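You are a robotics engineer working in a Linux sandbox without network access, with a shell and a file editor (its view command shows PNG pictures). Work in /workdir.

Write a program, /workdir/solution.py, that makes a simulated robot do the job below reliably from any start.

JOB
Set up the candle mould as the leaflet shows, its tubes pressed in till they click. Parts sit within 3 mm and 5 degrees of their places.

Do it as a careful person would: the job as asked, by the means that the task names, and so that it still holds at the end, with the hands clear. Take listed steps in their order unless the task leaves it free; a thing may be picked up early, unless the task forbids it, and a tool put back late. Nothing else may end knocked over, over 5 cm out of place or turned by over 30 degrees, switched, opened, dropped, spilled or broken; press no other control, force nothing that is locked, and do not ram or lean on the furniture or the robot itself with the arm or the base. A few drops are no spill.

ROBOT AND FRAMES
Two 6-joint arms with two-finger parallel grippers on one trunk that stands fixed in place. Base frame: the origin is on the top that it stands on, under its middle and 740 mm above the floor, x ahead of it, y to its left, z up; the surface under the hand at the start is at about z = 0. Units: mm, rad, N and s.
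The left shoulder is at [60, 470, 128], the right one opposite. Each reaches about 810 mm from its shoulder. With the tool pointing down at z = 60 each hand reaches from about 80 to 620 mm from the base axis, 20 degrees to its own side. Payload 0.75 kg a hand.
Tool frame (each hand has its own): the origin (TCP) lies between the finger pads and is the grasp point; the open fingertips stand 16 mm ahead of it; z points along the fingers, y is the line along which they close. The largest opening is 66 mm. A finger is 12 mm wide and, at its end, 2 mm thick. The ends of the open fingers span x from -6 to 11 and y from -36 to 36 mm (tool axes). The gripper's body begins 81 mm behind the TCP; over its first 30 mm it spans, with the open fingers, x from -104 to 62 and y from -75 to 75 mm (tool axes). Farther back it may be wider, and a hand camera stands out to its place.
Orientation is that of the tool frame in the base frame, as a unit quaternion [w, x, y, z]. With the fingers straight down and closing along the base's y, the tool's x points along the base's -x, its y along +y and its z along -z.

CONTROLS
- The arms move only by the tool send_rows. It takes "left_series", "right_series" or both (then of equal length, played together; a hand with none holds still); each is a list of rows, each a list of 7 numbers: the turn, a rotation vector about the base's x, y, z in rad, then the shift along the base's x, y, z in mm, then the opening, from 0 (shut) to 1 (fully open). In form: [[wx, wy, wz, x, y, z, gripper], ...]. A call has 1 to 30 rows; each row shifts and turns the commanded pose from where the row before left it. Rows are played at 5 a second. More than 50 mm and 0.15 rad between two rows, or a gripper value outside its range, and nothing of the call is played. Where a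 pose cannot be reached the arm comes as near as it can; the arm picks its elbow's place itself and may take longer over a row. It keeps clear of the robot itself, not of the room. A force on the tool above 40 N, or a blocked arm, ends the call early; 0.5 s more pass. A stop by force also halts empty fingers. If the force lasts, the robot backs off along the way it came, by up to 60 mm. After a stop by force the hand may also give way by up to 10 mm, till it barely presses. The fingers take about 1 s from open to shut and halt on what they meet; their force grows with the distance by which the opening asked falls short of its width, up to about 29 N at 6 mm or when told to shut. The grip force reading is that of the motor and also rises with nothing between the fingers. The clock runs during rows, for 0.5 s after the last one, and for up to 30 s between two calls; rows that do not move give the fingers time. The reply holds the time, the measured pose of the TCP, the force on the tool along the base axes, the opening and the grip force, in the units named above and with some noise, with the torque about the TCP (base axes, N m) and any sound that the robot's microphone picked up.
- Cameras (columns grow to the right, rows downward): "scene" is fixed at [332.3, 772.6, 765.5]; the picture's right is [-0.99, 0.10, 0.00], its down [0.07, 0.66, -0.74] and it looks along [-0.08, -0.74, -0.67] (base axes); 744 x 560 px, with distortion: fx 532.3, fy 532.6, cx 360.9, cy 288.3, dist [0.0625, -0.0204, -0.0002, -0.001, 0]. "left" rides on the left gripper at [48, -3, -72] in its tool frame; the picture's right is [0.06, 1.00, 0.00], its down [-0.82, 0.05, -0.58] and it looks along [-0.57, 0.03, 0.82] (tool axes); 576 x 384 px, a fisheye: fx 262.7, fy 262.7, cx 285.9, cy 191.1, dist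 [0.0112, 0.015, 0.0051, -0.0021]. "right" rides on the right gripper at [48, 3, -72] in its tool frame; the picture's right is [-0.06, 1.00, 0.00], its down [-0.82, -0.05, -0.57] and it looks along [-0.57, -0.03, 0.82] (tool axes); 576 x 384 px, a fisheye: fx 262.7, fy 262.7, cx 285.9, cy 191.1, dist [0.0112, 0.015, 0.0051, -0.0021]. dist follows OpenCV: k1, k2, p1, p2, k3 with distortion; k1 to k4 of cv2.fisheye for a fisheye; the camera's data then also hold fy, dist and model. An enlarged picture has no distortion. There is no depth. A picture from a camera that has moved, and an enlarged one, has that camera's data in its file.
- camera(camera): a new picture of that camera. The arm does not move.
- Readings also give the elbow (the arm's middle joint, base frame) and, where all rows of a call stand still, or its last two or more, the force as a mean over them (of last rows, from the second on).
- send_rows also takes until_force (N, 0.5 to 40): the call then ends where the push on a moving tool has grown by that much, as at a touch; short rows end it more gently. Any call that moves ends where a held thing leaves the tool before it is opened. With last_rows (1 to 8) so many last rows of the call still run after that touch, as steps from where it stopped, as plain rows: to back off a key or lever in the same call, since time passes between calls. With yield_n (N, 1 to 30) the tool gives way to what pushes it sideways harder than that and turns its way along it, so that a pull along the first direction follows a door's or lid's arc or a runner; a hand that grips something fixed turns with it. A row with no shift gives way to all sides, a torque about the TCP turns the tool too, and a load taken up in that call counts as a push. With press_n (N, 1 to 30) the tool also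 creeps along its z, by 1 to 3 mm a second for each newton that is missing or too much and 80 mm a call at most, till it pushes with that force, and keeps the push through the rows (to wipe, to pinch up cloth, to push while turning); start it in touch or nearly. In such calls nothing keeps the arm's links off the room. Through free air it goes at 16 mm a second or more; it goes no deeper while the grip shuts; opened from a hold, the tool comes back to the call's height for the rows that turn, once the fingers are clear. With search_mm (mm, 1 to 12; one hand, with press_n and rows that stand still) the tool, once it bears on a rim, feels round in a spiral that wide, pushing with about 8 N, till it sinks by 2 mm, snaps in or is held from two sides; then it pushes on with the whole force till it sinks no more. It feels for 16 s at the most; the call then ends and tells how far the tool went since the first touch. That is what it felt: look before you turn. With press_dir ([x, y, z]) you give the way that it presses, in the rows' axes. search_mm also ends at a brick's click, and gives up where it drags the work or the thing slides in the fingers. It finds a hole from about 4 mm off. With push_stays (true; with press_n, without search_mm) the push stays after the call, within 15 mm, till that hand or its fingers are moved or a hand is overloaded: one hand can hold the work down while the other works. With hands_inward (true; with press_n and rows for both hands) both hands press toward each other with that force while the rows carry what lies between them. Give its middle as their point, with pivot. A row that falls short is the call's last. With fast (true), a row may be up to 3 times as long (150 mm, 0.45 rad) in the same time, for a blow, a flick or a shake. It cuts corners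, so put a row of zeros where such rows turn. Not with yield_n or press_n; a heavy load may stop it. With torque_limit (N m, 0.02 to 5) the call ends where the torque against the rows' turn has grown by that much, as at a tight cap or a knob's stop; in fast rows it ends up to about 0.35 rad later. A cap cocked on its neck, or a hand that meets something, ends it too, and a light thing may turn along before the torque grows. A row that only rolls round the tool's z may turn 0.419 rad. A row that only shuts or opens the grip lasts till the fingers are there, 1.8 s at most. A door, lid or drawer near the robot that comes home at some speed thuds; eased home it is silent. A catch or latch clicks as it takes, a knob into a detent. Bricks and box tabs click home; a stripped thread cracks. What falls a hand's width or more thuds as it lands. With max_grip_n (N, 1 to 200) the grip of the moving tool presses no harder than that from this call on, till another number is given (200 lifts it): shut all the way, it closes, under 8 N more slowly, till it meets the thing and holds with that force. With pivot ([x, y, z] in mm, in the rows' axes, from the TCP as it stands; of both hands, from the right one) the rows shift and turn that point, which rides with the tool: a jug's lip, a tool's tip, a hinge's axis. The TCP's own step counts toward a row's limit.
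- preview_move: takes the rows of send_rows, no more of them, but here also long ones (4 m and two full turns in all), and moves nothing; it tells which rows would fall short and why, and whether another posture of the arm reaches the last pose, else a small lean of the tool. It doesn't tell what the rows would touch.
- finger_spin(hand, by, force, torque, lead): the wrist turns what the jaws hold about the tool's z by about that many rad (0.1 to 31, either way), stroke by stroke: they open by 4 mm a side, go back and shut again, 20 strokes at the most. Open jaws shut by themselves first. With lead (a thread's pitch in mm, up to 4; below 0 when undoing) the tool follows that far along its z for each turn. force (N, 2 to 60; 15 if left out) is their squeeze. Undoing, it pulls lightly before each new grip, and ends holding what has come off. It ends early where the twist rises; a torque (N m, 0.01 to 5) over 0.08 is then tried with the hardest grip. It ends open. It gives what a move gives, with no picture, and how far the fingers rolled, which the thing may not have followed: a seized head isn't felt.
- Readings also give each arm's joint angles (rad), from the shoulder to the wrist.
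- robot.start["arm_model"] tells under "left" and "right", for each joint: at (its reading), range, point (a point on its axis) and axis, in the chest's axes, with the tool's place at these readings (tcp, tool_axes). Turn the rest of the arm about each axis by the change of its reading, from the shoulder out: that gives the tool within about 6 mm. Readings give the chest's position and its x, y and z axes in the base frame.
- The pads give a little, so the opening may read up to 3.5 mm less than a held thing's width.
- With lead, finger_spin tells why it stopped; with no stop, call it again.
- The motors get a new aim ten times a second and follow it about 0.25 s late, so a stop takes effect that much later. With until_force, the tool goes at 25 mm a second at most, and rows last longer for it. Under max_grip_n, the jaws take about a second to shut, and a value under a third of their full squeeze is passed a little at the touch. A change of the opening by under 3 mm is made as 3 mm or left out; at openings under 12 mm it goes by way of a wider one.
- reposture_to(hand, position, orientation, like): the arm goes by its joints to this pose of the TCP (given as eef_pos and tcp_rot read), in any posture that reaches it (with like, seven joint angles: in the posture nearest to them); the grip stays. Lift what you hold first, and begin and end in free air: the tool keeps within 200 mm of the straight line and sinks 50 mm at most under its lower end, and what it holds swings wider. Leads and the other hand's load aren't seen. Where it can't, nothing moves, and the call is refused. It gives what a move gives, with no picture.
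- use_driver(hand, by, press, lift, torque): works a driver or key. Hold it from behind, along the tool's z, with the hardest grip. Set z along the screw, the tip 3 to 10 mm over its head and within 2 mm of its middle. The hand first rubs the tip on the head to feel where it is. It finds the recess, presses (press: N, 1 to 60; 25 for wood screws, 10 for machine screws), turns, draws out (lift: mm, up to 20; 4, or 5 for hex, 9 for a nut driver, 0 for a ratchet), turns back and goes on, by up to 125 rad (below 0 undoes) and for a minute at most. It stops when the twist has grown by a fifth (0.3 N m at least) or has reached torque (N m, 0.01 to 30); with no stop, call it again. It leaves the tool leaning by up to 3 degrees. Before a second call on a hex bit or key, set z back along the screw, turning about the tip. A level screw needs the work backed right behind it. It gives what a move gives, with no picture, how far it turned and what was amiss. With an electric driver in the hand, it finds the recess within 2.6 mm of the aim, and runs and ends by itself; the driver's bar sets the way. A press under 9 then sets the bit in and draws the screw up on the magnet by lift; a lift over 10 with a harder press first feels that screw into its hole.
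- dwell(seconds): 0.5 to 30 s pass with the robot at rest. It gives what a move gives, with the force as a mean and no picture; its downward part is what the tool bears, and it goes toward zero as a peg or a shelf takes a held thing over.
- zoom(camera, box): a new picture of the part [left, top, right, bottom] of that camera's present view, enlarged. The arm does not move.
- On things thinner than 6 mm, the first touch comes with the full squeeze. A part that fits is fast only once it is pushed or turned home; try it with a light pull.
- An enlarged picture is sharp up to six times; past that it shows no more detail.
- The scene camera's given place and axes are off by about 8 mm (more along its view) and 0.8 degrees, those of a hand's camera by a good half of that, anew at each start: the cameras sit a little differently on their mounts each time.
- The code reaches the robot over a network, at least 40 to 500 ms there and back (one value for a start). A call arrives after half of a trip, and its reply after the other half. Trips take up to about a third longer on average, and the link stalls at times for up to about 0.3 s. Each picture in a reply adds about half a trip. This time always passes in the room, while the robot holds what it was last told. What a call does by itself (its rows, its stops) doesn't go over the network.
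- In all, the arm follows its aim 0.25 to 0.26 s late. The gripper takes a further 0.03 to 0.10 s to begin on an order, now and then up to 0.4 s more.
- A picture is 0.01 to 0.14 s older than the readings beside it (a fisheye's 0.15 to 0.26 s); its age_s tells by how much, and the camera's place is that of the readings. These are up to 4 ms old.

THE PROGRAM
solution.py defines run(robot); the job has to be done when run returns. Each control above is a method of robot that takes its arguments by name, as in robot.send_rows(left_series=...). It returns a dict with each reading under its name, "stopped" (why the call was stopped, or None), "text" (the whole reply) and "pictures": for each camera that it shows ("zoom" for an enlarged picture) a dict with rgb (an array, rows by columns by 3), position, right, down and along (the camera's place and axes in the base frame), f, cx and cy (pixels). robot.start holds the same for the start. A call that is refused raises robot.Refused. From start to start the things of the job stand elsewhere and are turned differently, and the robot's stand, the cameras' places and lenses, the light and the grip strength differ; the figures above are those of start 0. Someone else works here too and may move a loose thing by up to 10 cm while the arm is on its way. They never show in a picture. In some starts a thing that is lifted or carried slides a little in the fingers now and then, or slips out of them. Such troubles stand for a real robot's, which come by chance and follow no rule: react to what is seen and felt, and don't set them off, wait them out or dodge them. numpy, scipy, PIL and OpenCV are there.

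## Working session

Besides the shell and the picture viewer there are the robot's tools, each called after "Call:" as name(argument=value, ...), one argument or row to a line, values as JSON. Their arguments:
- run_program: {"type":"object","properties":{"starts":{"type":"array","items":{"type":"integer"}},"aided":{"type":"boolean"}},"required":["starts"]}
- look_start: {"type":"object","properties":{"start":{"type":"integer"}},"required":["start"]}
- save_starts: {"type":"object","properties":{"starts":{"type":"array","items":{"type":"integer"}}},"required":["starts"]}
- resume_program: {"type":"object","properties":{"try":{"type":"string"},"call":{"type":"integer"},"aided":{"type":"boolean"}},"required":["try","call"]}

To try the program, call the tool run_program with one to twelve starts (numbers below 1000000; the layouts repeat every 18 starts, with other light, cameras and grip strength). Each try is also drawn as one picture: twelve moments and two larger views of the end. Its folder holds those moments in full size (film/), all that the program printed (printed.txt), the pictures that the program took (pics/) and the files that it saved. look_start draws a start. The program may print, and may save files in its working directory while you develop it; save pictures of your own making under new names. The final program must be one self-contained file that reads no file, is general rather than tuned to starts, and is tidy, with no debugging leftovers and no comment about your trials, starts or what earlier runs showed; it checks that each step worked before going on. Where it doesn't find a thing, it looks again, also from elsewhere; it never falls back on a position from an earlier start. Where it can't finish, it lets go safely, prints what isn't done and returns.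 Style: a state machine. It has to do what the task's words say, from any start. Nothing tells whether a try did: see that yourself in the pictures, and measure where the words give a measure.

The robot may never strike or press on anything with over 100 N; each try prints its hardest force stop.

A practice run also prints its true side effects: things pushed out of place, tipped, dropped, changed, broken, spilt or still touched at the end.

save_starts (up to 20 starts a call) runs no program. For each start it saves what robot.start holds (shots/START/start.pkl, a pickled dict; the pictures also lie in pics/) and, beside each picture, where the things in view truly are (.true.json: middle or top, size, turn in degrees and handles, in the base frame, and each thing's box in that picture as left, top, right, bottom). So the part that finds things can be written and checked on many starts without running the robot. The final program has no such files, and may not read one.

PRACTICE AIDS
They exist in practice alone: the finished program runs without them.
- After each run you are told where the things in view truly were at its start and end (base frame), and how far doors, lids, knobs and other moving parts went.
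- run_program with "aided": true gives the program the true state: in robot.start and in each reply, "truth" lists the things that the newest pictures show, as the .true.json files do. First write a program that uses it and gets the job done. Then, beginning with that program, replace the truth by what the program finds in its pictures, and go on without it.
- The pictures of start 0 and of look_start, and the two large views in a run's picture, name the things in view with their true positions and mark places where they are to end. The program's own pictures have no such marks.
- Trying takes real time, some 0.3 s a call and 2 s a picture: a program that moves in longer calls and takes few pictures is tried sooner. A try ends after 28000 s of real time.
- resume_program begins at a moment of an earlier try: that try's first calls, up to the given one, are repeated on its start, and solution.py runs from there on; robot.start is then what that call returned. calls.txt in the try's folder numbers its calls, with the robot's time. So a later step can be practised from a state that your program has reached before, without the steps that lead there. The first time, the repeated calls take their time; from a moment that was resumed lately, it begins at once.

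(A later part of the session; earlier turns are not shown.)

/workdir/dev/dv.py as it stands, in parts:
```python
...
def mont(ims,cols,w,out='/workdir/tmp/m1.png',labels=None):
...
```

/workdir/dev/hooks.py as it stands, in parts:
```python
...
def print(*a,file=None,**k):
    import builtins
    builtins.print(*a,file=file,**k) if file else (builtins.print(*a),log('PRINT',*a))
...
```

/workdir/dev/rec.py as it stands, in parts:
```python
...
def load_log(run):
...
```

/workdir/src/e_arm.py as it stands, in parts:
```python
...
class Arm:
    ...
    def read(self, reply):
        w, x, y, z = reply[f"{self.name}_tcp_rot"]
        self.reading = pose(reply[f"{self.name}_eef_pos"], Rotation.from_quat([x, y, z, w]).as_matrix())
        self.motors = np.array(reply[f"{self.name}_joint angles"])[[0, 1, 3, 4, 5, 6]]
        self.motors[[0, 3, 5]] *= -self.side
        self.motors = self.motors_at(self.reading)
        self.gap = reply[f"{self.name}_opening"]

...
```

```bash
cd /workdir; cat runs/028_start100/out.txt | cut -c1-220 | head -150; cat dev/hooks.py; cat dev/dv.py; cat tmp/a8.py
```

```text
[0] >> survey 0s c0 
[42] [('base', 209, -49), ('leaflet', 544, -114), ('pin block', 305, 150), ('pin', 296, 209), ('pin', 308, 150), ('pin', 320, 92), ('tube block', 179, 221), ('pan', 47, -280), ('bar', 343, -185), ('tube', 312, -21), ('tu
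[42] >> choose 92s c0 
[44]    fit1 examine tube 0.78 n209 m0.48 [-0.   0.   2.   1.   1.8  3.1]
[44]    fit2 examine tube 0.52 n209 m0.29 [ 0.   0.   1.8  0.3 -6.9  0.5]
[48]    fit3 examine tube 0.85 n208 m0.47 [-0.  -0.   2.1  1.4  1.9  1.9]
[48]    fit4 examine tube 0.61 n204 m0.32 [-0.   0.   2.  -1.7 -1.4  1.6]
[50]    fit5 examine tube 0.81 n205 m0.48 [-0.  -0.  -1.3 -2.2 -1.9  0.8]
[50]    fit6 examine tube 0.60 n203 m0.32 [ 0.   0.  -1.3  0.7 -1.3  1. ]
[50] >> take 133s c0 ('left', 'tube', array([311., -20.,  18.]), 0.0, np.float64(8.8), np.float64(45.9))
[55]    fit7 measure tube 0.92 n190 m0.52 [-0.2 -0.1 -0.  -0.3 -0.3 -2.7]
[57]    fit8 measure tube 0.93 n202 m0.52 [-0.  -0.  -0.  -0.3 -0.1 -0.2]
[59]    settle 4.2 -> [ 0.3 -1.  -0.6] [0.  0.1 0.1] 2
[62]    settle 2.5 -> [ 2.1 -1.1  2.4] [-0.2 -0.3  0.1] 2
[64] >> carry 170s c0 
[65]    fit9 measure_held tube 0.94 n161 m0.52 [ 0.  -0.   0.2  0.4  0.2  0.1]
[67] >> set_in 181s c0 
[68]    fit10 measure_held tube 0.88 n151 m0.53 [ 0.   0.   0.  -0.1  0.  -0. ]
[68]    fit11 measure base 0.79 n181 m0.46 [ 0.1  0.1 -0.   0.2 -0.5  1.2]
[71]    settle 1.7 -> [-0.1 -0.3 -0.3] [-0.1  0.1 -0. ] 1
[72]    fit12 measure_held tube 0.91 n155 m0.54 [ 0.1  0.  -0.  -0.1  0.1 -0. ]
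[72]    fit13 measure base 0.84 n193 m0.51 [ 0.1  0.2 -0.   0.  -0.6  1.3]
[72]    lined [-0.1  0.1  0.  -0.1  0.  20.3] [0.6, -0.5, -2.2] 25.2 30.2 []
[73]    lowered True [-0.  -0.2 -0.3 -0.9 -0.2  0.7] [-0.6, -3.3, -1.2] 25.2 29.9 []
[73] >> press 192s c0 
[74]    push 14 [ 0.  -0.4 -0.5 -1.3 -0.4  0.4]  [-0.24, -0.81, 11.02] 25.2 30.5 []
[75]    HEARD ['heard: snap'] play ['push', 'push', 'press_held', 'press', 'g']
[75]    push 24 [ 0.1 -0.6 -0.7 -0.9 -0.3 -0.8]  [0.94, -1.04, 14.34] 25.2 29.4 ['heard: snap']
[76] >> release 198s c1 
[79]    fit14 measure base 0.85 n419 m0.54 [-0.   0.2  0.1  0.2 -0.9  0.8]
[79]    fit15 inspect tube 0.92 n205 m0.60 [ 0.   0.1  0.  -0.2  0.2 -0.3]
[79]    fit16 inspect tube 0.92 n205 m0.60 [ 0.1  0.2  0.  -0.4  0.4 -0.3]
[79]    inspect True tube 
[79] >> choose 202s c1 
[79] >> take 202s c1 ('left', 'tube', array([ 66., 152.,  16.]), 60.0, np.float64(7.7), np.float64(45.9))
[86]    fit17 measure tube 0.92 n235 m0.54 [-0.3  0.1  0.  -0.8  0.3 -0.1]
[88]    fit18 measure tube 0.87 n230 m0.49 [ 0.  -0.   0.   0.  -0.1  0.2]
[92]    settle 4.1 -> [-0.7  1.7 -0.7] [0.1 0.3 0.3] 4
[95]    settle 1.4 -> [ 0.1 -1.4  0.7] [-0.4 -0.1  0.1] 2
[97] >> carry 243s c1 
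[98]    fit19 measure_held tube 0.88 n228 m0.53 [-0.1  0.   0.1  0.4  0.1 -0.2]
[99] PRINT carry: stopped in row 5 (left hand): the held thing left the tool; the commanded pose is now the measured one
[99] >> recover 246s c1 
[102] >> choose 253s c1 
[102] >> check 253s c1 
[106]    fit20 measure base 0.96 n565 m0.71 [-0.2  0.3  0.   0.3  0.6  1. ]
[106]    fit21 inspect tube 0.95 n214 m0.71 [ 0.  -0.1  0.  -0.3 -0.3 -0.4]
[106]    fit22 inspect tube 0.95 n215 m0.71 [ 0.  -0.2  0.  -0.2 -0.3 -0.4]
[106]    inspect True tube 
[106] >> choose 263s c1 
[106] >> search 263s c1 
[110] [('base', 209, -49), ('leaflet', 544, -114), ('pin block', 305, 150), ('pin', 296, 209), ('pin', 308, 150), ('pin', 320, 92), ('tube block', 179, 221), ('pan', 47, -280), ('bar', 343, -185), ('tube', 179, 340), ('t
[110] >> choose 276s c1 
[112]    fit23 examine tube 0.77 n201 m0.44 [-0.   0.   0.3 -0.7  0.7  0.9]
[112]    fit24 examine tube 0.43 n201 m0.19 [0.  0.  1.1 1.3 1.1 1.4]
[112] >> take 280s c1 ('left', 'tube', array([120., 150.,  16.]), 60.0, np.float64(19.0), np.float64(32.9))
[117]    fit25 measure tube 0.94 n187 m0.53 [-0.2  0.1  0.1 -0.9 -0.7 -0.3]
[119]    fit26 measure tube 0.89 n159 m0.46 [ 0.  -0.  -0.1 -0.1  0.2 -0.1]
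[122]    settle 6.2 -> [-0.2 -0.2 -1.3] [0.  0.2 0.4] 3
[124]    settle 2.1 -> [ 0.1  1.  -0.4] [ 0.3 -0.1  0.1] 1
[126] >> carry 313s c1 
[127]    fit27 measure_held tube 0.89 n208 m0.53 [-0.2  0.1  0.2  0.1 -0.9  0.5]
[129] >> set_in 323s c1 
[130]    fit28 measure_held tube 0.89 n195 m0.55 [ 0.   0.1  0.  -0.2  0.1 -0. ]
[130]    fit29 measure base 0.79 n165 m0.47 [-0.1  0.2 -0.   0.1 -0.9  0.9]
[135]    settle 3.1 -> [ 0.7 -1.8  1.5] [-0.2 -0.4 -0.5] 3
[136]    fit30 measure_held tube 0.91 n181 m0.57 [ 0.   0.  -0.  -0.1  0.1  0. ]
[136]    fit31 measure base 0.89 n178 m0.52 [-0.1  0.1  0.   0.2 -0.7  1. ]
[140]    settle 1.3 -> [-1.2 -0.4 -0.3] [ 0.2 -0.1 -0.2] 3
[141]    fit32 measure_held tube 0.92 n183 m0.57 [ 0.  0. -0. -0.  0. -0.]
[141]    fit33 measure base 0.89 n200 m0.53 [ 0.   0.3  0.  -0.1 -0.6  1.3]
[145]    settle 1.2 -> [0.5 1.4 0.1] [ 0.  -0.1  0.3] 3
[146]    fit34 measure_held tube 0.92 n183 m0.57 [-0.   0.   0.  -0.  -0.1 -0. ]
[146]    fit35 measure base 0.90 n181 m0.51 [-0.1  0.2 -0.2 -0.3 -1.4  1.1]
[150]    settle 2.1 -> [-0.2  1.  -1. ] [0.2 0.2 0.1] 3
[151]    fit36 measure_held tube 0.92 n184 m0.57 [ 0. -0. -0.  0.  0. -0.]
[151]    fit37 measure base 0.88 n183 m0.51 [-0.1  0.1  0.  -0.  -0.8  1.1]
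[151]    lined [ 0.2  0.1 -0.  -0.3  0.4 19.7] [0.8, 1.5, -1.9] 25.2 30.2 []
[152]    lowered True [-0.4 -0.2  0.1  0.1 -0.5  1.2] [-0.1, 1.6, -0.6] 25.2 30.1 []
[152] >> press 360s c1 
[153]    push 14 [-0.1 -0.5 -0.5 -0.7 -1.1  0.4]  [-0.33, -0.41, 11.35] 25.2 30.1 []
[154]    push 24 [-0.1 -0.6 -0.8 -0.5 -1.2  0.1]  [-0.46, 0.19, 14.9] 25.2 29.9 []
[155]    HEARD ['heard: snap'] play ['push', 'push', 'press_held', 'press', 'g']
[155]    push 31 [ 0.1 -0.4 -0.6 -0.3 -0.7 -1. ]  [0.33, 2.77, 17.07] 25.2 30.2 ['heard: snap']
[156] >> release 368s c2 
[159]    fit38 measure base 0.88 n403 m0.56 [-0.   0.1 -0.  -0.2 -0.9  1.2]
[159]    fit39 inspect tube 0.96 n205 m0.62 [-0.   0.1  0.   0.   0.  -0.5]
[159]    fit40 inspect tube 0.96 n205 m0.62 [-0.   0.2  0.  -0.   0.  -0.5]
[159]    inspect True tube 
[159] >> choose 373s c2 
[159] >> take 373s c2 ('left', 'tube', array([179., 340.,  17.]), None, np.float64(211.0), np.float64(45.9))
[166]    fit41 measure tube 0.87 n238 m0.46 [-0.1 -0.2  0.  -0.2 -0.  -1.6]
[168]    fit42 measure tube 0.81 n236 m0.45 [-0.  -0.  -0.1 -0.1 -0.4 -0.1]
[172]    settle 3.9 -> [-0.8  2.  -0.5] [0.4 0.  0.3] 4
[173]    settle 1.1 -> [-0.5  0.5  0.9] [0.3 0.1 0.2] 0
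[175] >> carry 411s c2 
[176]    fit43 measure_held tube 0.79 n234 m0.49 [ 0.1  0.2  0.2 -0.   0.4 -0.3]
[176]    fit44 measure_held tube 0.79 n234 m0.49 [ 0.1  0.2  0.2 -0.   0.4 -0.3]
[176] >> put_down 411s c2 
[181] >> choose 429s c2 
[184]    fit45 examine tube 0.79 n204 m0.45 [ 0.  -0.  -0.   4.1  7.6  0.2]
[184]    fit46 examine tube 0.54 n208 m0.28 [-0.   0.   0.1  3.5  6.5  0.9]
[184] >> take 435s c2 ('left', 'tube', array([364., 397.,  15.]), -60.0, np.float64(12.7), np.float64(45.9))
[189]    fit47 measure tube 0.91 n230 m0.54 [ 0.3 -0.1  0.   1.2 -0.4  0.3]
[191]    fit48 measure tube 0.92 n227 m0.54 [-0.   0.  -0.   0.2  0.3 -0.3]
[194]    settle 3.4 -> [ 0.1 -0.6 -0.5] [-0.2 -0.   0.1] 3
[196]    settle 2.1 -> [ 0.4 -0.6 -0.6] [-0.2 -0.1 -0.2] 1
[198] >> carry 465s c2 
[199]    fit49 measure_held tube 0.92 n219 m0.60 [-0.   0.  -0.  -0.9 -1.   0.1]
[201] >> set_in 477s c2 
[202]    fit50 measure_held tube 0.95 n219 m0.62 [ 0.1  0.1 -0.  -0.1  0.2 -0. ]
[202]    fit51 measure base 0.80 n162 m0.47 [ 0.   0.2 -0.  -0.2 -0.5  1.1]
[207]    settle 13.3 -> [ -3.1   6.4 -19.3] [ 1.1  0.2 -0.4] 3
[208]    fit52 measure_held tube 0.93 n214 m0.54 [-5.6 -2.9  1.5  4.  -7.7  0.3]
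[208]    fit53 measure base 0.85 n111 m0.44 [-0.2  0.1 -0.  -0.2 -0.6  1.1]
[212]    settle 19.9 -> [  2.2  11.9 -19.3] [ 2.4 -0.8 -0.3] 3
[213]    fit54 measure_held tube 0.32 n205 m0.14 [-3.3 -4.8  0.7  6.1 -5.4  1. ]
[213]    fit55 measure_held tube 0.46 n210 m0.19 [-5.5 -2.9  0.6  5.2 -6.5  0.4]
[213] PRINT set_in: the tube has shifted in the fingers
[213] >> recover 495s c2 
[214] PRINT recover: stopped in row 8 (left hand): the force on the tool passed its limit at 40 N (the readings are from after the stop); the commanded pose is now the measured one
[214] >> recover 499s c2 
[215] >> carry 502s c2 
[216]    fit56 measure_held tube 0.25 n211 m0.09 [-3.9 -5.1 -0.5  9.5 -5.3  0.5]
[216]    fit57 measure_held tube 0.24 n211 m0.11 [-4.1 -5.1 -0.7  9.3 -5.5  1.2]
[218]    fit58 measure_held tube 0.13 n217 m0.05 [ 0.9  1.4 -0.1 -3.1  0.7  2.3]
[218]    fit59 measure_held tube 0.20 n178 m0.08 [-2.6 -9.1 -2.8 11.2 -4.3  5.7]
[219]    HEARD ['heard: pop'] play ['follow', 'travel', 'travel', 'go', 'park']
[219] PRINT carry: the arm falls short of a pose
[219] >> recover 507s c1 
[219] >> carry 507s c1 
[220]    fit60 measure_held tube 0.28 n212 m0.13 [-1.3  2.9  0.5 -5.1 -3.2  1.1]
[220]    fit61 measure_held tube 0.27 n217 m0.13 [ -1.3   8.    1.  -13.6  -2.9   1.6]
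[222]    fit62 measure_held tube 0.89 n231 m0.51 [ 0.   0.2  0.  -0.7 -0.2  0.5]
[222] >> put_down 507s c1 
[223] PRINT put_down: the arm falls short of a pose
[223] >> recover 514s c1 
[223] >> carry 514s c1 
[224]    fit63 measure_held tube 0.92 n231 m0.54 [-0.  -0.   0.   0.1 -0.1  0. ]
[224] >> put_down 514s c1 
[225] PRINT put_down: the arm falls short of a pose
[225] >> recover 518s c1 
[225] >> carry 518s c1 
[226]    fit64 measure_held tube 0.91 n231 m0.54 [-0.  0. -0. -0.  0. -0.]
[226] >> put_down 518s c1 
[227] PRINT put_down: the arm falls short of a pose
[227] >> recover 522s c1 
[227] >> carry 522s c1 
[228]    fit65 measure_held tube 0.91 n231 m0.52 [ 0.1 -0.1  0.   0.2  0.1 -0.2]
[228] >> put_down 522s c1 


# ---- development hooks (not part of the final program)
import sys,os,pickle,time,traceback
sys.path.insert(0,'/workdir/dev')
from rec import Rec
np.set_printoptions(precision=2,suppress=True,linewidth=170)
LOG=open('out.txt','w'); REC=[None]
def ncall(): return len(REC[0].log)-1
def log(*a): print(f'[{ncall()}]',*a,file=LOG,flush=True)
def dd(t): return np.r_[t[:3]/DEG,t[3:]].round(1)
def _draw(view,shape,T,others):
    im=view.rgb[:,:,::-1].copy(); o=Outline(view,shape,T,others)
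    if len(o.pixels):
        w,g=view.edges_across(o.pixels,o.normals,4); hit=((np.abs(w)<1.5)&(g>0.3)).any(1)
        for p,h in zip(o.pixels,hit): cv2.circle(im,(int(p[0]*8+.5),int(p[1]*8+.5)),7,(0,255,0) if h else (255,0,255),-1,cv2.LINE_AA,3)
    return im
_fit=fit_shape; NF=[0]
def fit_shape(views,shape,T0,ways,tries=4):
    f=_fit(views,shape,T0,ways,tries); who=sys._getframe(1).f_code.co_name
    if who not in('see_landmarks','sharpened','see_base','see_fingers') and not(who=='fit_held' and sys._getframe(2).f_code.co_name=='<genexpr>'):
        if who in('fit','fit_held'): who=sys._getframe(2).f_code.co_name
        if who=='fit_near': who=sys._getframe(3).f_code.co_name
        name=[k for k,s in SHAPES.items() if s is shape]; NF[0]+=1; os.makedirs('fits',exist_ok=True); v,others=views[0]
        log(f'   fit{NF[0]}',who,name[0] if name else '?',f'{f.score:.2f} n{f.count} m{f.merit:.2f}',dd(twist_between(T0,f.T)))
        cv2.imwrite(f'fits/{NF[0]}.jpg',_draw(v,shape,f.T,others))
        pickle.dump(dict(call=ncall(),kind=name[0] if name else None,T0=T0,T=f.T,ways=ways,cam=v.T,tool=v.tool,gap=v.gap,who=who,lens={k:x for k,x in v.lens.items() if k!='rgb'},
            others=[([k for k,s in SHAPES.items() if s is sh] or ['fingers'])[0:1]+[T] for sh,T in others]),open(f'fits/{NF[0]}.pkl','wb'))
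    return f
_settle=Rig.settle
def settle(self,arm,goal,point,*a,**k):
    n=ncall(); e0=np.linalg.norm(apply(arm.tool,point)-apply(goal,point)); _settle(self,arm,goal,point,*a,**k)
    log(f'   settle {e0:.1f} ->',(apply(arm.tool,point)-apply(goal,point)).round(1),(twist_between(goal,arm.tool)[:3]/DEG).round(1),ncall()-n)
Rig.settle=settle
def last(): return [r for n,k,r in REC[0].log if 'clock' in r][-1]
def save_state(job,name,state):
    job.state_name=state
    r=job.rig.robot; job.rig.robot=None; c=job.scout.calibration; keep=c.sightings,c.bearings; c.sightings,c.bearings=[],[]
    job.ncall=ncall()+getattr(job,'call0',0); open(f'state_{name}.pkl','wb').write(_dumps(job)); job.rig.robot=r; c.sightings,c.bearings=keep
import io
class _P(pickle.Pickler):
    def persistent_id(s,o): return o.__name__ if isinstance(o,type) and globals().get(o.__name__) is o and o.__module__==__name__ else None
class _U(pickle.Unpickler):
    def persistent_load(s,n): return globals()[n]
def _dumps(o):
    import copyreg
    class P(_P):
        def reducer_override(s,x):
            if type(x).__module__==__name__ and not isinstance(x,type) and hasattr(x,'__dict__'): return (copyreg._reconstructor,(type(x),object,None),x.__dict__)
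            return NotImplemented
    b=io.BytesIO(); P(b).dump(o); return b.getvalue()
def load_state(path,robot):
    job=_U(open(path,'rb')).load(); job.rig.robot=robot; job.call0=job.ncall
    job.room.fixed=Room(job.rig).fixed; job.room.__dict__.setdefault('mirages',[])
    for k,v in dict(unproven=[]).items(): job.__dict__.setdefault(k,v)
    return job
def resumed(robot):
    return load_state(open('/workdir/tmp/resume_'+os.getcwd().split('start')[-1]).read().strip(),robot) if robot.start['clock']>1 else None
def print(*a,file=None,**k):
    import builtins
    builtins.print(*a,file=file,**k) if file else (builtins.print(*a),log('PRINT',*a))
def _wrap_state(name):
    f=getattr(Job,name)
    def g(self):
        if name in('choose',) and self.room.things: save_state(self,f'{ncall()+getattr(self,"call0",0)}',name)
        p=self.plan
        log('>>',name,f'{last()["clock"]:.0f}s c{self.rig.clicked}',(p.arm.name,p.thing.kind,p.thing.middle.round(),p.slot,round(p.cost,1),p.gap) if name=='take' else '')
        if name in('set_in','take','release','press','carry','recover','search','put_down','press_down','check'): save_state(self,f'{ncall()+getattr(self,"call0",0)}',name)
        r=f(self)
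        if name in('survey','search'): log([(t.kind,*t.middle[:2].round().astype(int).tolist()) for t in self.room.things if t.slot is None])
        return r
    g.__name__=name; setattr(Job,name,g)
for _n in [n for n,f in vars(Job).items() if callable(f) and f.__code__.co_argcount==1 and n not in('due','__init__','unpressed','seated','press_is_due')]: _wrap_state(_n)
def _rep(arm,tag,goal=None):
    r=last(); log('  ',tag,dd(twist_between(goal,arm.carried)) if goal is not None else '',r.get(arm.name+'_mean force') or r[arm.name+'_wrist_force'],arm.gap,r[arm.name+'_grip_force'],[l for l in r['text'].split('\n') if 'heard' in l])
_push=Rig.push
def push(self,arm,goal,force,point,*a,**k):
    _push(self,arm,goal,force,point,*a,**k); _rep(arm,f'push {np.linalg.norm(force):.0f} {dd(twist_between(goal,arm.tool))}')
Rig.push=push
_lower=Hands.lower
def lower(self,arm,goal):
    _rep(arm,'lined',goal); r=_lower(self,arm,goal); _rep(arm,f'lowered {r}',goal); return r
Hands.lower=lower
_inspect=Hands.inspect
def inspect(self,arm,thing):
    r=_inspect(self,arm,thing)
    log('   inspect',r[0],thing.kind,'' if r[1] is None else dd(twist_between(thing.T,r[1]))); return r
Hands.inspect=inspect
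def run(robot):
    R=REC[0]=Rec(robot); t0=time.time(); c0=time.process_time()
    try:
        J=resumed(R) or Job(R)
        J.run(getattr(J,getattr(J,'state_name','survey')))
    except Exception: log(traceback.format_exc())
    finally: R.save(); log('END real',round(time.time()-t0),'cpu',round(time.process_time()-c0),'MB',__import__('resource').getrusage(0).ru_maxrss//1024)
_call=Rig.call
def call(self,control,**k):
    r=_call(self,control,**k); h=[l for l in r['text'].split('\n') if 'heard' in l]
    if h: log('   HEARD',h,sys._getframe(1).f_code.co_name,[sys._getframe(i).f_code.co_name for i in range(2,7)])
    return r
Rig.call=call
import sys,pickle,glob,time; sys.path.insert(0,'/workdir/dev')
for f in sorted(glob.glob('/workdir/src/[a-y]_*.py')): exec(compile(open(f).read(),f,'exec'))
import kin0
np.set_printoptions(precision=2,suppress=True,linewidth=160)
def draw(view,items,scale=1.0,others=()):
    im=cv2.resize(view.rgb[:,:,::-1],None,fx=scale,fy=scale,interpolation=cv2.INTER_CUBIC).copy()
    for i,(sh,T) in enumerate(items):
        o=Outline(view,sh,T,[x for j,x in enumerate(items) if j!=i]+list(others))
        if not len(o.pixels): continue
        w,g=view.edges_across(o.pixels,o.normals,4); hit=((np.abs(w)<1.5)&(g>0.3)).any(1)
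        for p,h in zip(o.pixels,hit):
            p=(p+0.5)*scale-0.5
            cv2.circle(im,(int(p[0]*8+.5),int(p[1]*8+.5)),8,(0,255,0) if h else (255,0,255),-1,cv2.LINE_AA,3)
    return im
def mont(ims,cols,w,out='/workdir/tmp/m1.png',labels=None):
    o=[]
    for i,im in enumerate(ims):
        im=cv2.resize(im,(w,int(im.shape[0]*w/im.shape[1])),interpolation=cv2.INTER_AREA if w<im.shape[1] else cv2.INTER_CUBIC)
        if labels: cv2.putText(im,str(labels[i]),(4,14),0,0.45,(0,255,255),1)
        o.append(im)
    H=max(i.shape[0] for i in o); o=[np.vstack([i,np.zeros((H-i.shape[0],w,3),np.uint8)]) for i in o]
    while len(o)%cols: o.append(o[0]*0)
    cv2.imwrite(out,np.vstack([np.hstack(o[i:i+cols]) for i in range(0,len(o),cols)]))
def shots(run):
    out=[]; last=None
    for i,(n,k,d) in enumerate(pickle.load(open(f'/workdir/runs/{run}/log.pkl','rb'))):
        if 'left_eef_pos' in d: last=d
        if n in('zoom','camera'): out.append(dict(i=i,kind=n,cam=k['camera'],pic=list(d['pictures'].values())[0],read=last,args=k))
    return out
def readT(r,h): return pose(r[h+'_eef_pos'],kin0.q2R(r[h+'_tcp_rot']))
from scipy.spatial import cKDTree
def fit_geom(fn,g,free,items,ways_fn,blurs=(6,4,3,2,1.5,1.1,1,1),verbose=True):
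    "items: list of [view,T,others]; g: dict"
    g=dict(g)
    for blur in blurs:
        sh=fn(g); H=np.eye(len(free))*0.3; b=np.zeros(len(free)); keep=[]
        pert=[fn({**g,k:g[k]+1e-4}) for k in free]
        for it in items:
            v,T,oth=it; o=Outline(v,sh,T,oth)
            if len(o.pixels)<12: continue
            eye=apply(inv(T),v.eye); P=apply(T,sh.outline(eye)[0]); idx=cKDTree(P).query(o.points)[1]
            Jg=[]
            for p in pert:
                Q=apply(T,p.outline(eye)[0])
                Jg.append(((v.project(Q[idx])-o.pixels)*o.normals).sum(1)/1e-4 if len(Q)==len(P) else np.zeros(len(idx)))
            Jg=np.array(Jg).T; ways=ways_fn(v,T); Jp=o.across@ways.T
            wh,we=v.edges_across(o.pixels,o.normals,int(2.5*blur+3)); be=we*np.exp(-wh**2/(2*blur**2)); shr=be/(be.sum(1,keepdims=True)+.12)
            w=shr.sum(1); r=(shr*wh).sum(1)
            A=np.linalg.inv(Jp.T@(Jp*w[:,None])+np.eye(len(ways))); Bm=Jp.T@(Jg*w[:,None]); c=Jp.T@r
            H+=Jg.T@(Jg*w[:,None])-Bm.T@A@Bm; b+=Jg.T@r-Bm.T@A@c; keep.append((it,A,Bm,c,ways))
        d=np.linalg.solve(H,b)
        for k,x in zip(free,d): g[k]+=x
        for it,A,Bm,c,ways in keep: it[1]=twisted(it[1],(A@(c-Bm@d))@ways)
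    if verbose: print({k:round(float(x),2) for k,x in g.items()})
    return g
def camways(v,T,a=3,s=8): return np.vstack([turns(T,v.eye,X*a*DEG,Y*a*DEG,Z*a*DEG),slides(X*s,Y*s,Z*s)])
from rec import *
import cam0
def log_views(run):
    "rig and hand views of a logged run"
    L=load_log(run)
    class F: start=L[0][2]
    rig=Rig(F); out=[]
    for i,(n,k,r) in enumerate(L):
        if 'left_eef_pos' in r:
            for a in rig.arms: a.read(r)
        if n in('camera','zoom') and k['camera']!='scene':
            class G:
                camera=zoom=staticmethod(lambda **k: r)
            rig.robot=G; a=rig.arms[k['camera']=='right']
            v=rig.view(a,None if n=='camera' else np.zeros((2,3))); v.i=i; v.kind=n; out.append(v)
    return rig,out
WANT={'leaflet':1,'pin block':1,'pin':3,'tube block':1,'pan':1,'bar':1,'tube':3}
def calibrated(run,fresh=False):
    import os
    rig,V=log_views(run); room=Room(rig)
    F=[v for v in V if v.kind=='camera']; Zs=[v for v in V if v.kind=='zoom']
    cf=rundir(run)+'/cal2.pkl'
    if os.path.exists(cf) and not fresh:
        d=pickle.load(open(cf,'rb')); room.things=[Thing(k,T) for k,T in d[2]]; room.table=d[3]
        for a,(o,m) in zip(rig.arms,d[:2]): a.offset,a.mount=o,m
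    else:
        cal=Calibration(rig.arms); t=[time.time()]
        for a in rig.arms:
            v=[z for z in Zs if z.arm is a][0]; Zs.remove(v); cal.see_fingers(v)
        base=cal.base=Thing('base',Chart([place_view(F[0])]).matches('base',1)[0][1]); room.things.append(base)
        for v in Zs: cal.see_base(place_view(v))
        t.append(time.time())
        c=Chart([place_view(v) for v in F]); room.table=c.table_outline(); find_things(c,room,{k:n for k,n in WANT.items() if k!='tube'}); t.append(time.time())
        cal.see_landmarks(F,room); t.append(time.time())
        find_things(Chart([place_view(v) for v in F]),room,{'tube':3}); t.append(time.time()); print(np.diff(t).round(1),len(cal.bearings),end=' ')
        pickle.dump([(a.offset,a.mount) for a in rig.arms]+[[(t.kind,t.T) for t in room.things],room.table],open(cf,'wb'))
    return rig,[place_view(v) for v in F],room
NAMES={'mould tube':'tube','pouring pan':'pan','wick bar':'bar','wick pin':'pin'}
def true_things(s):
    out=[]
    for t in cam0.truth(s%18):
        k=NAMES.get(t['name'],t['name']); x,y,z=t['centre']; a=t['yaw']*DEG
        if k=='tube': T=flat_pose(x,y,0) if t['tilt']<45 else flat_pose(x,y,a-np.pi/2)@pose((-60,0,12.95),rot(Y*88.23*DEG))
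        elif k=='pin': T=flat_pose(x,y,0,5.5)
        else: T=flat_pose(x,y,a)
        if not any(o.kind==k and np.linalg.norm(o.T[:3,3]-T[:3,3])<3 for o in out): out.append(Thing(k,T))
    return out
def load_fit(run,n,L=None):
    d=pickle.load(open(f'{rundir(run)}/fits/{n}.pkl','rb')); L=L or load_log(run)
    pic=[p for nn,k,r in L[:d['call']+1] for p in r['pictures'].values()][-1]
    v=View(pic,d['cam']); v.tool=d['tool']; v.gap=d['gap']; v.fingers=(finger_shape(v.gap),v.tool)
    d['others']=[(v.fingers[0] if k=='fingers' else SHAPES[k],T) for k,T in d['others']]; d['view']=v; d['shape']=SHAPES.get(d['kind'])
    return d
class _U(pickle.Unpickler):
    def persistent_load(s,n): return globals()[n]
def load_job(run,call):
    return _U(open(f'{rundir(run)}/state_{call}.pkl','rb')).load()
def top_map(room,out='/workdir/tmp/m1.png',extra=(),sc=0.9,box=(-150,800,-650,650)):
    im=np.full((int((box[1]-box[0])*sc),int((box[3]-box[2])*sc),3),255,np.uint8)
    px=lambda p:(int((box[3]-p[1])*sc),int((box[1]-p[0])*sc))
    for t in room.things:
        for p in apply(t.T,t.shape.points): cv2.circle(im,px(p),1,{'tube':(90,90,90),'pan':(200,60,0),'bar':(0,90,160),'pin':(0,0,255)}.get(t.kind,(0,160,200)),-1)
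    for c,r in extra: cv2.circle(im,px(c),int(r*sc),(0,150,0),1)
    for p,r in (((0,0),50),((60,470),108),((60,-470),108)): cv2.circle(im,px(p),int(r*sc),(0,0,0),1)
    if out: cv2.imwrite(out,im)
    return im
exec(open('dev/dv.py').read())
import os
def job_at(run,call):
    c=max(k for k in (int(f[6:-4]) for f in os.listdir('runs/'+run) if f.startswith('state_')) if k<=call)
    J=load_job(run,c); J.room.fixed=Room(J.rig).fixed; J.room.__dict__.setdefault('mirages',[]); return J
def views_of(run,J):
    rig,V=log_views(run)
    for a,b in zip(rig.arms,J.rig.arms): a.offset,a.mount=b.offset,b.mount
    return {v.i:place_view(v) for v in V}
def crop(v,p,size=200,im=None):
    u,w=v.project(p); return cv2.getRectSubPix(np.ascontiguousarray(v.rgb[:,:,::-1]) if im is None else im,(size,size),(float(u),float(w)))
```

```bash
cd /workdir; cat > tmp/b1.py <<'E'
exec(open('tmp/a8.py').read())
L=load_log('028_start100')
for i in range(199,226):
    n,k,r=L[i]
    if n=='send_rows':
        rows=np.array(k['left_series']) if 'left_series' in k else np.array(k['right_series'])
        print(i,len(rows),rows[:,:6].sum(0).round(2),'\n   ',r['left_eef_pos'],r['left_wrist_force'],r['left_joint angles'],r['left_elbow'])
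        print('   ',[l for l in r['text'].split('\n') if not re.match(r'^(left|right|chest|clock)',l)] if (re:=__import__('re')) else '')
    else: print(i,n,k)
E
python tmp/b1.py; ls runs/028_start100 runs/028_start100/film
```

```text
199 zoom {'camera': 'left', 'box': [180, 5, 421, 250]}
200 21 [   0.89   -0.41   -1.47   31.97 -332.9   298.56] 
    [390.2, 40.0, 355.8] [-3.8, 11.2, -7.8] [1.201, 0.4, 0.0, 0.876, -0.881, 1.44, 0.244] [122.0, 310.1, 380.9]
    []
201 21 [   1.87   -0.13   -1.27 -195.32 -151.03 -192.68] 
    [194.4, -108.2, 155.8] [0.5, 7.2, -1.8] [1.632, 0.869, 0.0, 0.749, -1.014, 1.538, -1.515] [43.9, 203.1, 276.2]
    []
202 zoom {'camera': 'left', 'box': [81, 28, 393, 292]}
203 7 [  0.02   0.02   0.02   8.56   2.48 -34.54] 
    [201.7, -107.2, 125.1] [0.9, 6.1, -0.4] [1.614, 0.909, 0.0, 0.764, -0.991, 1.522, -1.482] [47.9, 197.0, 265.0]
    []
204 4 [ 0.02  0.01  0.01 -0.1   1.31 -8.5 ] 
    [200.6, -109.2, 114.3] [-0.3, -9.1, 0.5] [1.614, 0.937, 0.0, 0.744, -0.983, 1.524, -1.489] [48.1, 193.0, 258.0]
    []
205 5 [ 0.02  0.01  0.01  0.35  1.36 -4.15] 
    [199.4, -108.0, 108.5] [-0.8, -16.7, -1.3] [1.616, 0.944, 0.0, 0.742, -0.976, 1.529, -1.492] [48.0, 192.0, 256.0]
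    []
206 5 [0.01 0.   0.01 1.07 1.34 0.64] 
    [199.4, -107.4, 108.1] [0.0, -21.4, -1.2] [1.616, 0.942, 0.0, 0.75, -0.981, 1.529, -1.491] [46.9, 192.9, 256.1]
    []
207 5 [ 0.01  0.01  0.01  1.03  1.49 -1.72] 
    [198.5, -105.7, 108.4] [-0.9, -21.5, 0.3] [1.616, 0.941, 0.0, 0.747, -0.967, 1.538, -1.499] [47.1, 193.0, 256.9]
    []
208 zoom {'camera': 'left', 'box': [63, 27, 393, 290]}
209 6 [ 0.11  0.06 -0.    0.94  3.84 -2.03] 
    [199.1, -107.3, 108.8] [2.2, -6.3, -4.5] [1.602, 0.995, 0.0, 0.611, -0.908, 1.607, -1.646] [51.0, 185.9, 241.1]
    []
210 5 [ 0.02 -0.01  0.01  2.24  2.35 -2.36] 
    [200.6, -105.0, 109.0] [0.2, -22.4, -0.5] [1.604, 1.011, 0.0, 0.592, -0.934, 1.628, -1.662] [49.7, 184.0, 237.1]
    []
211 5 [ 0.02  0.01  0.01  0.99  2.12 -4.58] 
    [201.7, -104.4, 108.7] [1.0, -17.8, 0.4] [1.602, 1.005, 0.0, 0.6, -0.927, 1.627, -1.667] [50.8, 185.1, 239.0]
    []
212 5 [ 0.02  0.    0.    0.12  1.85 -3.93] 
    [202.6, -102.2, 108.6] [1.9, -9.4, 1.8] [1.602, 1.002, 0.0, 0.614, -0.935, 1.63, -1.667] [50.8, 185.1, 240.0]
    []
213 zoom {'camera': 'left', 'box': [92, 30, 387, 292]}
214 8 [ 0.06 -0.   -0.   -0.04  8.92  9.18] 
    [204.9, -101.1, 109.1] [1.4, 6.5, -3.1] [1.597, 1.012, 0.0, 0.592, -0.935, 1.646, -1.709] [51.9, 184.1, 237.0]
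    ['stops so far: 1, the hardest at 40 N', 'stopped in row 8 (left hand): the force on the tool passed its limit at 40 N (the readings are from after the stop); the commanded pose is now the measured one']
215 8 [ 0.13  0.02  0.05 13.21 13.82 10.55] 
    [210.4, -99.1, 118.1] [3.9, -6.4, -7.1] [1.583, 1.168, 0.0, 0.248, -0.948, 1.806, -1.918] [56.0, 171.2, 190.8]
    ['stops so far: 1, the hardest at 40 N']
216 zoom {'camera': 'left', 'box': [160, 13, 414, 260]}
217 zoom {'camera': 'left', 'box': [0, 0, 576, 384]}
218 zoom {'camera': 'left', 'box': [160, 13, 414, 260]}
219 19 [ -1.65   0.18   1.31 252.53 336.5  278.65] 
    [278.8, -70.6, 136.7] [0.5, 0.1, -2.8] [1.445, 1.115, 0.0, 0.251, -0.881, 1.831, -1.874] [96.9, 176.9, 207.1]
    ['heard: pop', 'stops so far: 1, the hardest at 40 N']
220 zoom {'camera': 'left', 'box': [161, 10, 414, 260]}
221 zoom {'camera': 'left', 'box': [0, 0, 576, 384]}
222 zoom {'camera': 'left', 'box': [187, 20, 409, 328]}
223 21 [ -1.86  -0.74   1.91 254.51 269.32 245.8 ] 
    [367.7, -30.3, 206.7] [-0.2, 1.5, -5.1] [1.286, 1.042, 0.0, 0.173, -0.929, 1.812, -1.354] [140.8, 191.9, 228.0]
    ['stops so far: 1, the hardest at 40 N']
224 zoom {'camera': 'left', 'box': [193, 21, 393, 327]}
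225 17 [ -0.68   0.57   1.52  31.88 238.04  51.47] 
    [369.7, -25.0, 224.9] [2.9, -6.7, 4.3] [1.278, 1.049, 0.0, 0.084, -0.916, 1.838, -1.379] [143.9, 192.9, 226.0]
    ['stops so far: 1, the hardest at 40 N']
runs/028_start100:
calls.txt
film
film.png
fits
log.pkl
out.txt
pics
printed.txt
solution.py
state_102.pkl
state_106.pkl
state_110.pkl
state_112.pkl
state_126.pkl
state_129.pkl
state_152.pkl
state_156.pkl
state_159.pkl
state_175.pkl
state_176.pkl
state_181.pkl
state_184.pkl
state_198.pkl
state_201.pkl
state_213.pkl
state_214.pkl
state_215.pkl
state_219.pkl
state_222.pkl
state_223.pkl
state_224.pkl
state_225.pkl
state_226.pkl
state_227.pkl
state_228.pkl
state_229.pkl
state_230.pkl
state_231.pkl
state_232.pkl
state_237.pkl
state_241.pkl
state_259.pkl
state_263.pkl
state_279.pkl
state_282.pkl
state_284.pkl
state_286.pkl
state_42.pkl
state_50.pkl
state_64.pkl
state_67.pkl
state_73.pkl
state_76.pkl
state_79.pkl
state_97.pkl
state_99.pkl

runs/028_start100/film:
00_0s.png
01_26s.png
02_57s.png
03_82s.png
04_128s.png
05_176s.png
06_231s.png
07_296s.png
08_368s.png
09_459s.png
10_567s.png
11_677s.png
```

```bash
cd /workdir; cat > tmp/b1.py <<'E'
exec(open('tmp/a8.py').read())
L=load_log('028_start100')
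for i in (204,219,223,225):
    print(L[i][2]['text']); print()
ims=[list(L[i][2]['pictures'].values())[0]['rgb'][:,:,::-1] for i in (199,202,208,213,217,221)]
mont(ims,3,520)
E
python tmp/b1.py
```

```text
clock: 481.4
left_eef_pos: [200.6, -109.2, 114.3]
left_tcp_rot: [0.003, 0.882, -0.02, 0.471]
left_wrist_force: [-0.3, -9.1, 0.5]
left_wrist_torque: [-0.18, 0.01, -0.15]
left_opening: 25.2
left_grip_force: 30.4
left_joint angles: [1.614, 0.937, 0.0, 0.744, -0.983, 1.524, -1.489]
left_elbow: [48.1, 193.0, 258.0]
right_eef_pos: [328.9, -458.2, 329.0]
right_tcp_rot: [0.245, 0.029, 0.969, -0.018]
right_wrist_force: [0.1, -0.4, -0.3]
right_wrist_torque: [0.01, 0.0, 0.02]
right_opening: 66.0
right_grip_force: 0.0
right_joint angles: [0.124, -0.564, 0.0, 1.826, -0.11, 1.396, 0.176]
right_elbow: [-48.8, -484.0, 412.8]
left joints allow a turn about the tool's z of: [1.571, -4.538]
chest position: [0.1, -0.1, 128.1]
chest axes: [[1.0, 0.0, 0.0], [0.0, 1.0, 0.0], [0.0, 0.0, 1.0]]

clock: 506.7
left_eef_pos: [278.8, -70.6, 136.7]
left_tcp_rot: [-0.113, 0.909, 0.018, 0.4]
left_wrist_force: [0.5, 0.1, -2.8]
left_wrist_torque: [-0.05, -0.07, -0.02]
left_opening: 24.0
left_grip_force: 29.9
left_joint angles: [1.445, 1.115, 0.0, 0.251, -0.881, 1.831, -1.874]
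left_elbow: [96.9, 176.9, 207.1]
left hand out of reach, approached as far as the arm can: row 3 (row 3: the arm is stretched; short by 13.0 mm and 0.035 rad)
right_eef_pos: [328.9, -458.1, 329.0]
right_tcp_rot: [0.245, 0.029, 0.969, -0.018]
right_wrist_force: [0.7, -0.4, 0.2]
right_wrist_torque: [0.01, -0.01, 0.02]
right_opening: 66.0
right_grip_force: 0.0
right_joint angles: [0.124, -0.564, 0.0, 1.826, -0.11, 1.396, 0.176]
right_elbow: [-48.8, -484.0, 412.8]
left joints allow a turn about the tool's z of: [1.222, -4.887]
chest position: [0.1, -0.1, 128.1]
chest axes: [[1.0, 0.0, 0.0], [0.0, 1.0, 0.0], [0.0, 0.0, 1.0]]
heard: pop
stops so far: 1, the hardest at 40 N

clock: 514.0
left_eef_pos: [367.7, -30.3, 206.7]
left_tcp_rot: [0.037, 0.832, 0.349, 0.429]
left_wrist_force: [-0.2, 1.5, -5.1]
left_wrist_torque: [0.13, 0.01, 0.01]
left_opening: 24.0
left_grip_force: 30.0
left_joint angles: [1.286, 1.042, 0.0, 0.173, -0.929, 1.812, -1.354]
left_elbow: [140.8, 191.9, 228.0]
left hand out of reach, approached as far as the arm can: row 7 (row 7: the arm is stretched; short by 17.0 mm and 0.105 rad)
right_eef_pos: [328.9, -458.2, 329.0]
right_tcp_rot: [0.245, 0.029, 0.969, -0.018]
right_wrist_force: [0.3, 0.3, 0.1]
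right_wrist_torque: [0.02, -0.01, 0.0]
right_opening: 66.0
right_grip_force: 0.1
right_joint angles: [0.124, -0.564, 0.0, 1.826, -0.11, 1.396, 0.176]
right_elbow: [-48.8, -484.0, 412.8]
left joints allow a turn about the tool's z of: [1.745, -4.363]
chest position: [0.1, -0.1, 128.1]
chest axes: [[1.0, 0.0, 0.0], [0.0, 1.0, 0.0], [0.0, 0.0, 1.0]]
stops so far: 1, the hardest at 40 N

clock: 518.3
left_eef_pos: [369.7, -25.0, 224.9]
left_tcp_rot: [0.056, 0.831, 0.364, 0.418]
left_wrist_force: [2.9, -6.7, 4.3]
left_wrist_torque: [-0.1, -0.01, -0.02]
left_opening: 24.0
left_grip_force: 29.9
left_joint angles: [1.278, 1.049, 0.0, 0.084, -0.916, 1.838, -1.379]
left_elbow: [143.9, 192.9, 226.0]
left hand out of reach, approached as far as the arm can: row 1 (row 1: the arm is stretched; short by 9.0 mm and 0.035 rad)
right_eef_pos: [328.9, -458.2, 329.0]
right_tcp_rot: [0.245, 0.029, 0.969, -0.018]
right_wrist_force: [-0.4, -0.5, 0.2]
right_wrist_torque: [-0.03, -0.02, 0.0]
right_opening: 66.0
right_grip_force: 0.2
right_joint angles: [0.124, -0.564, 0.0, 1.826, -0.11, 1.396, 0.176]
right_elbow: [-48.8, -484.0, 412.8]
left joints allow a turn about the tool's z of: [1.745, -4.363]
chest position: [0.1, -0.1, 128.1]
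chest axes: [[1.0, 0.0, 0.0], [0.0, 1.0, 0.0], [0.0, 0.0, 1.0]]
stops so far: 1, the hardest at 40 N
```

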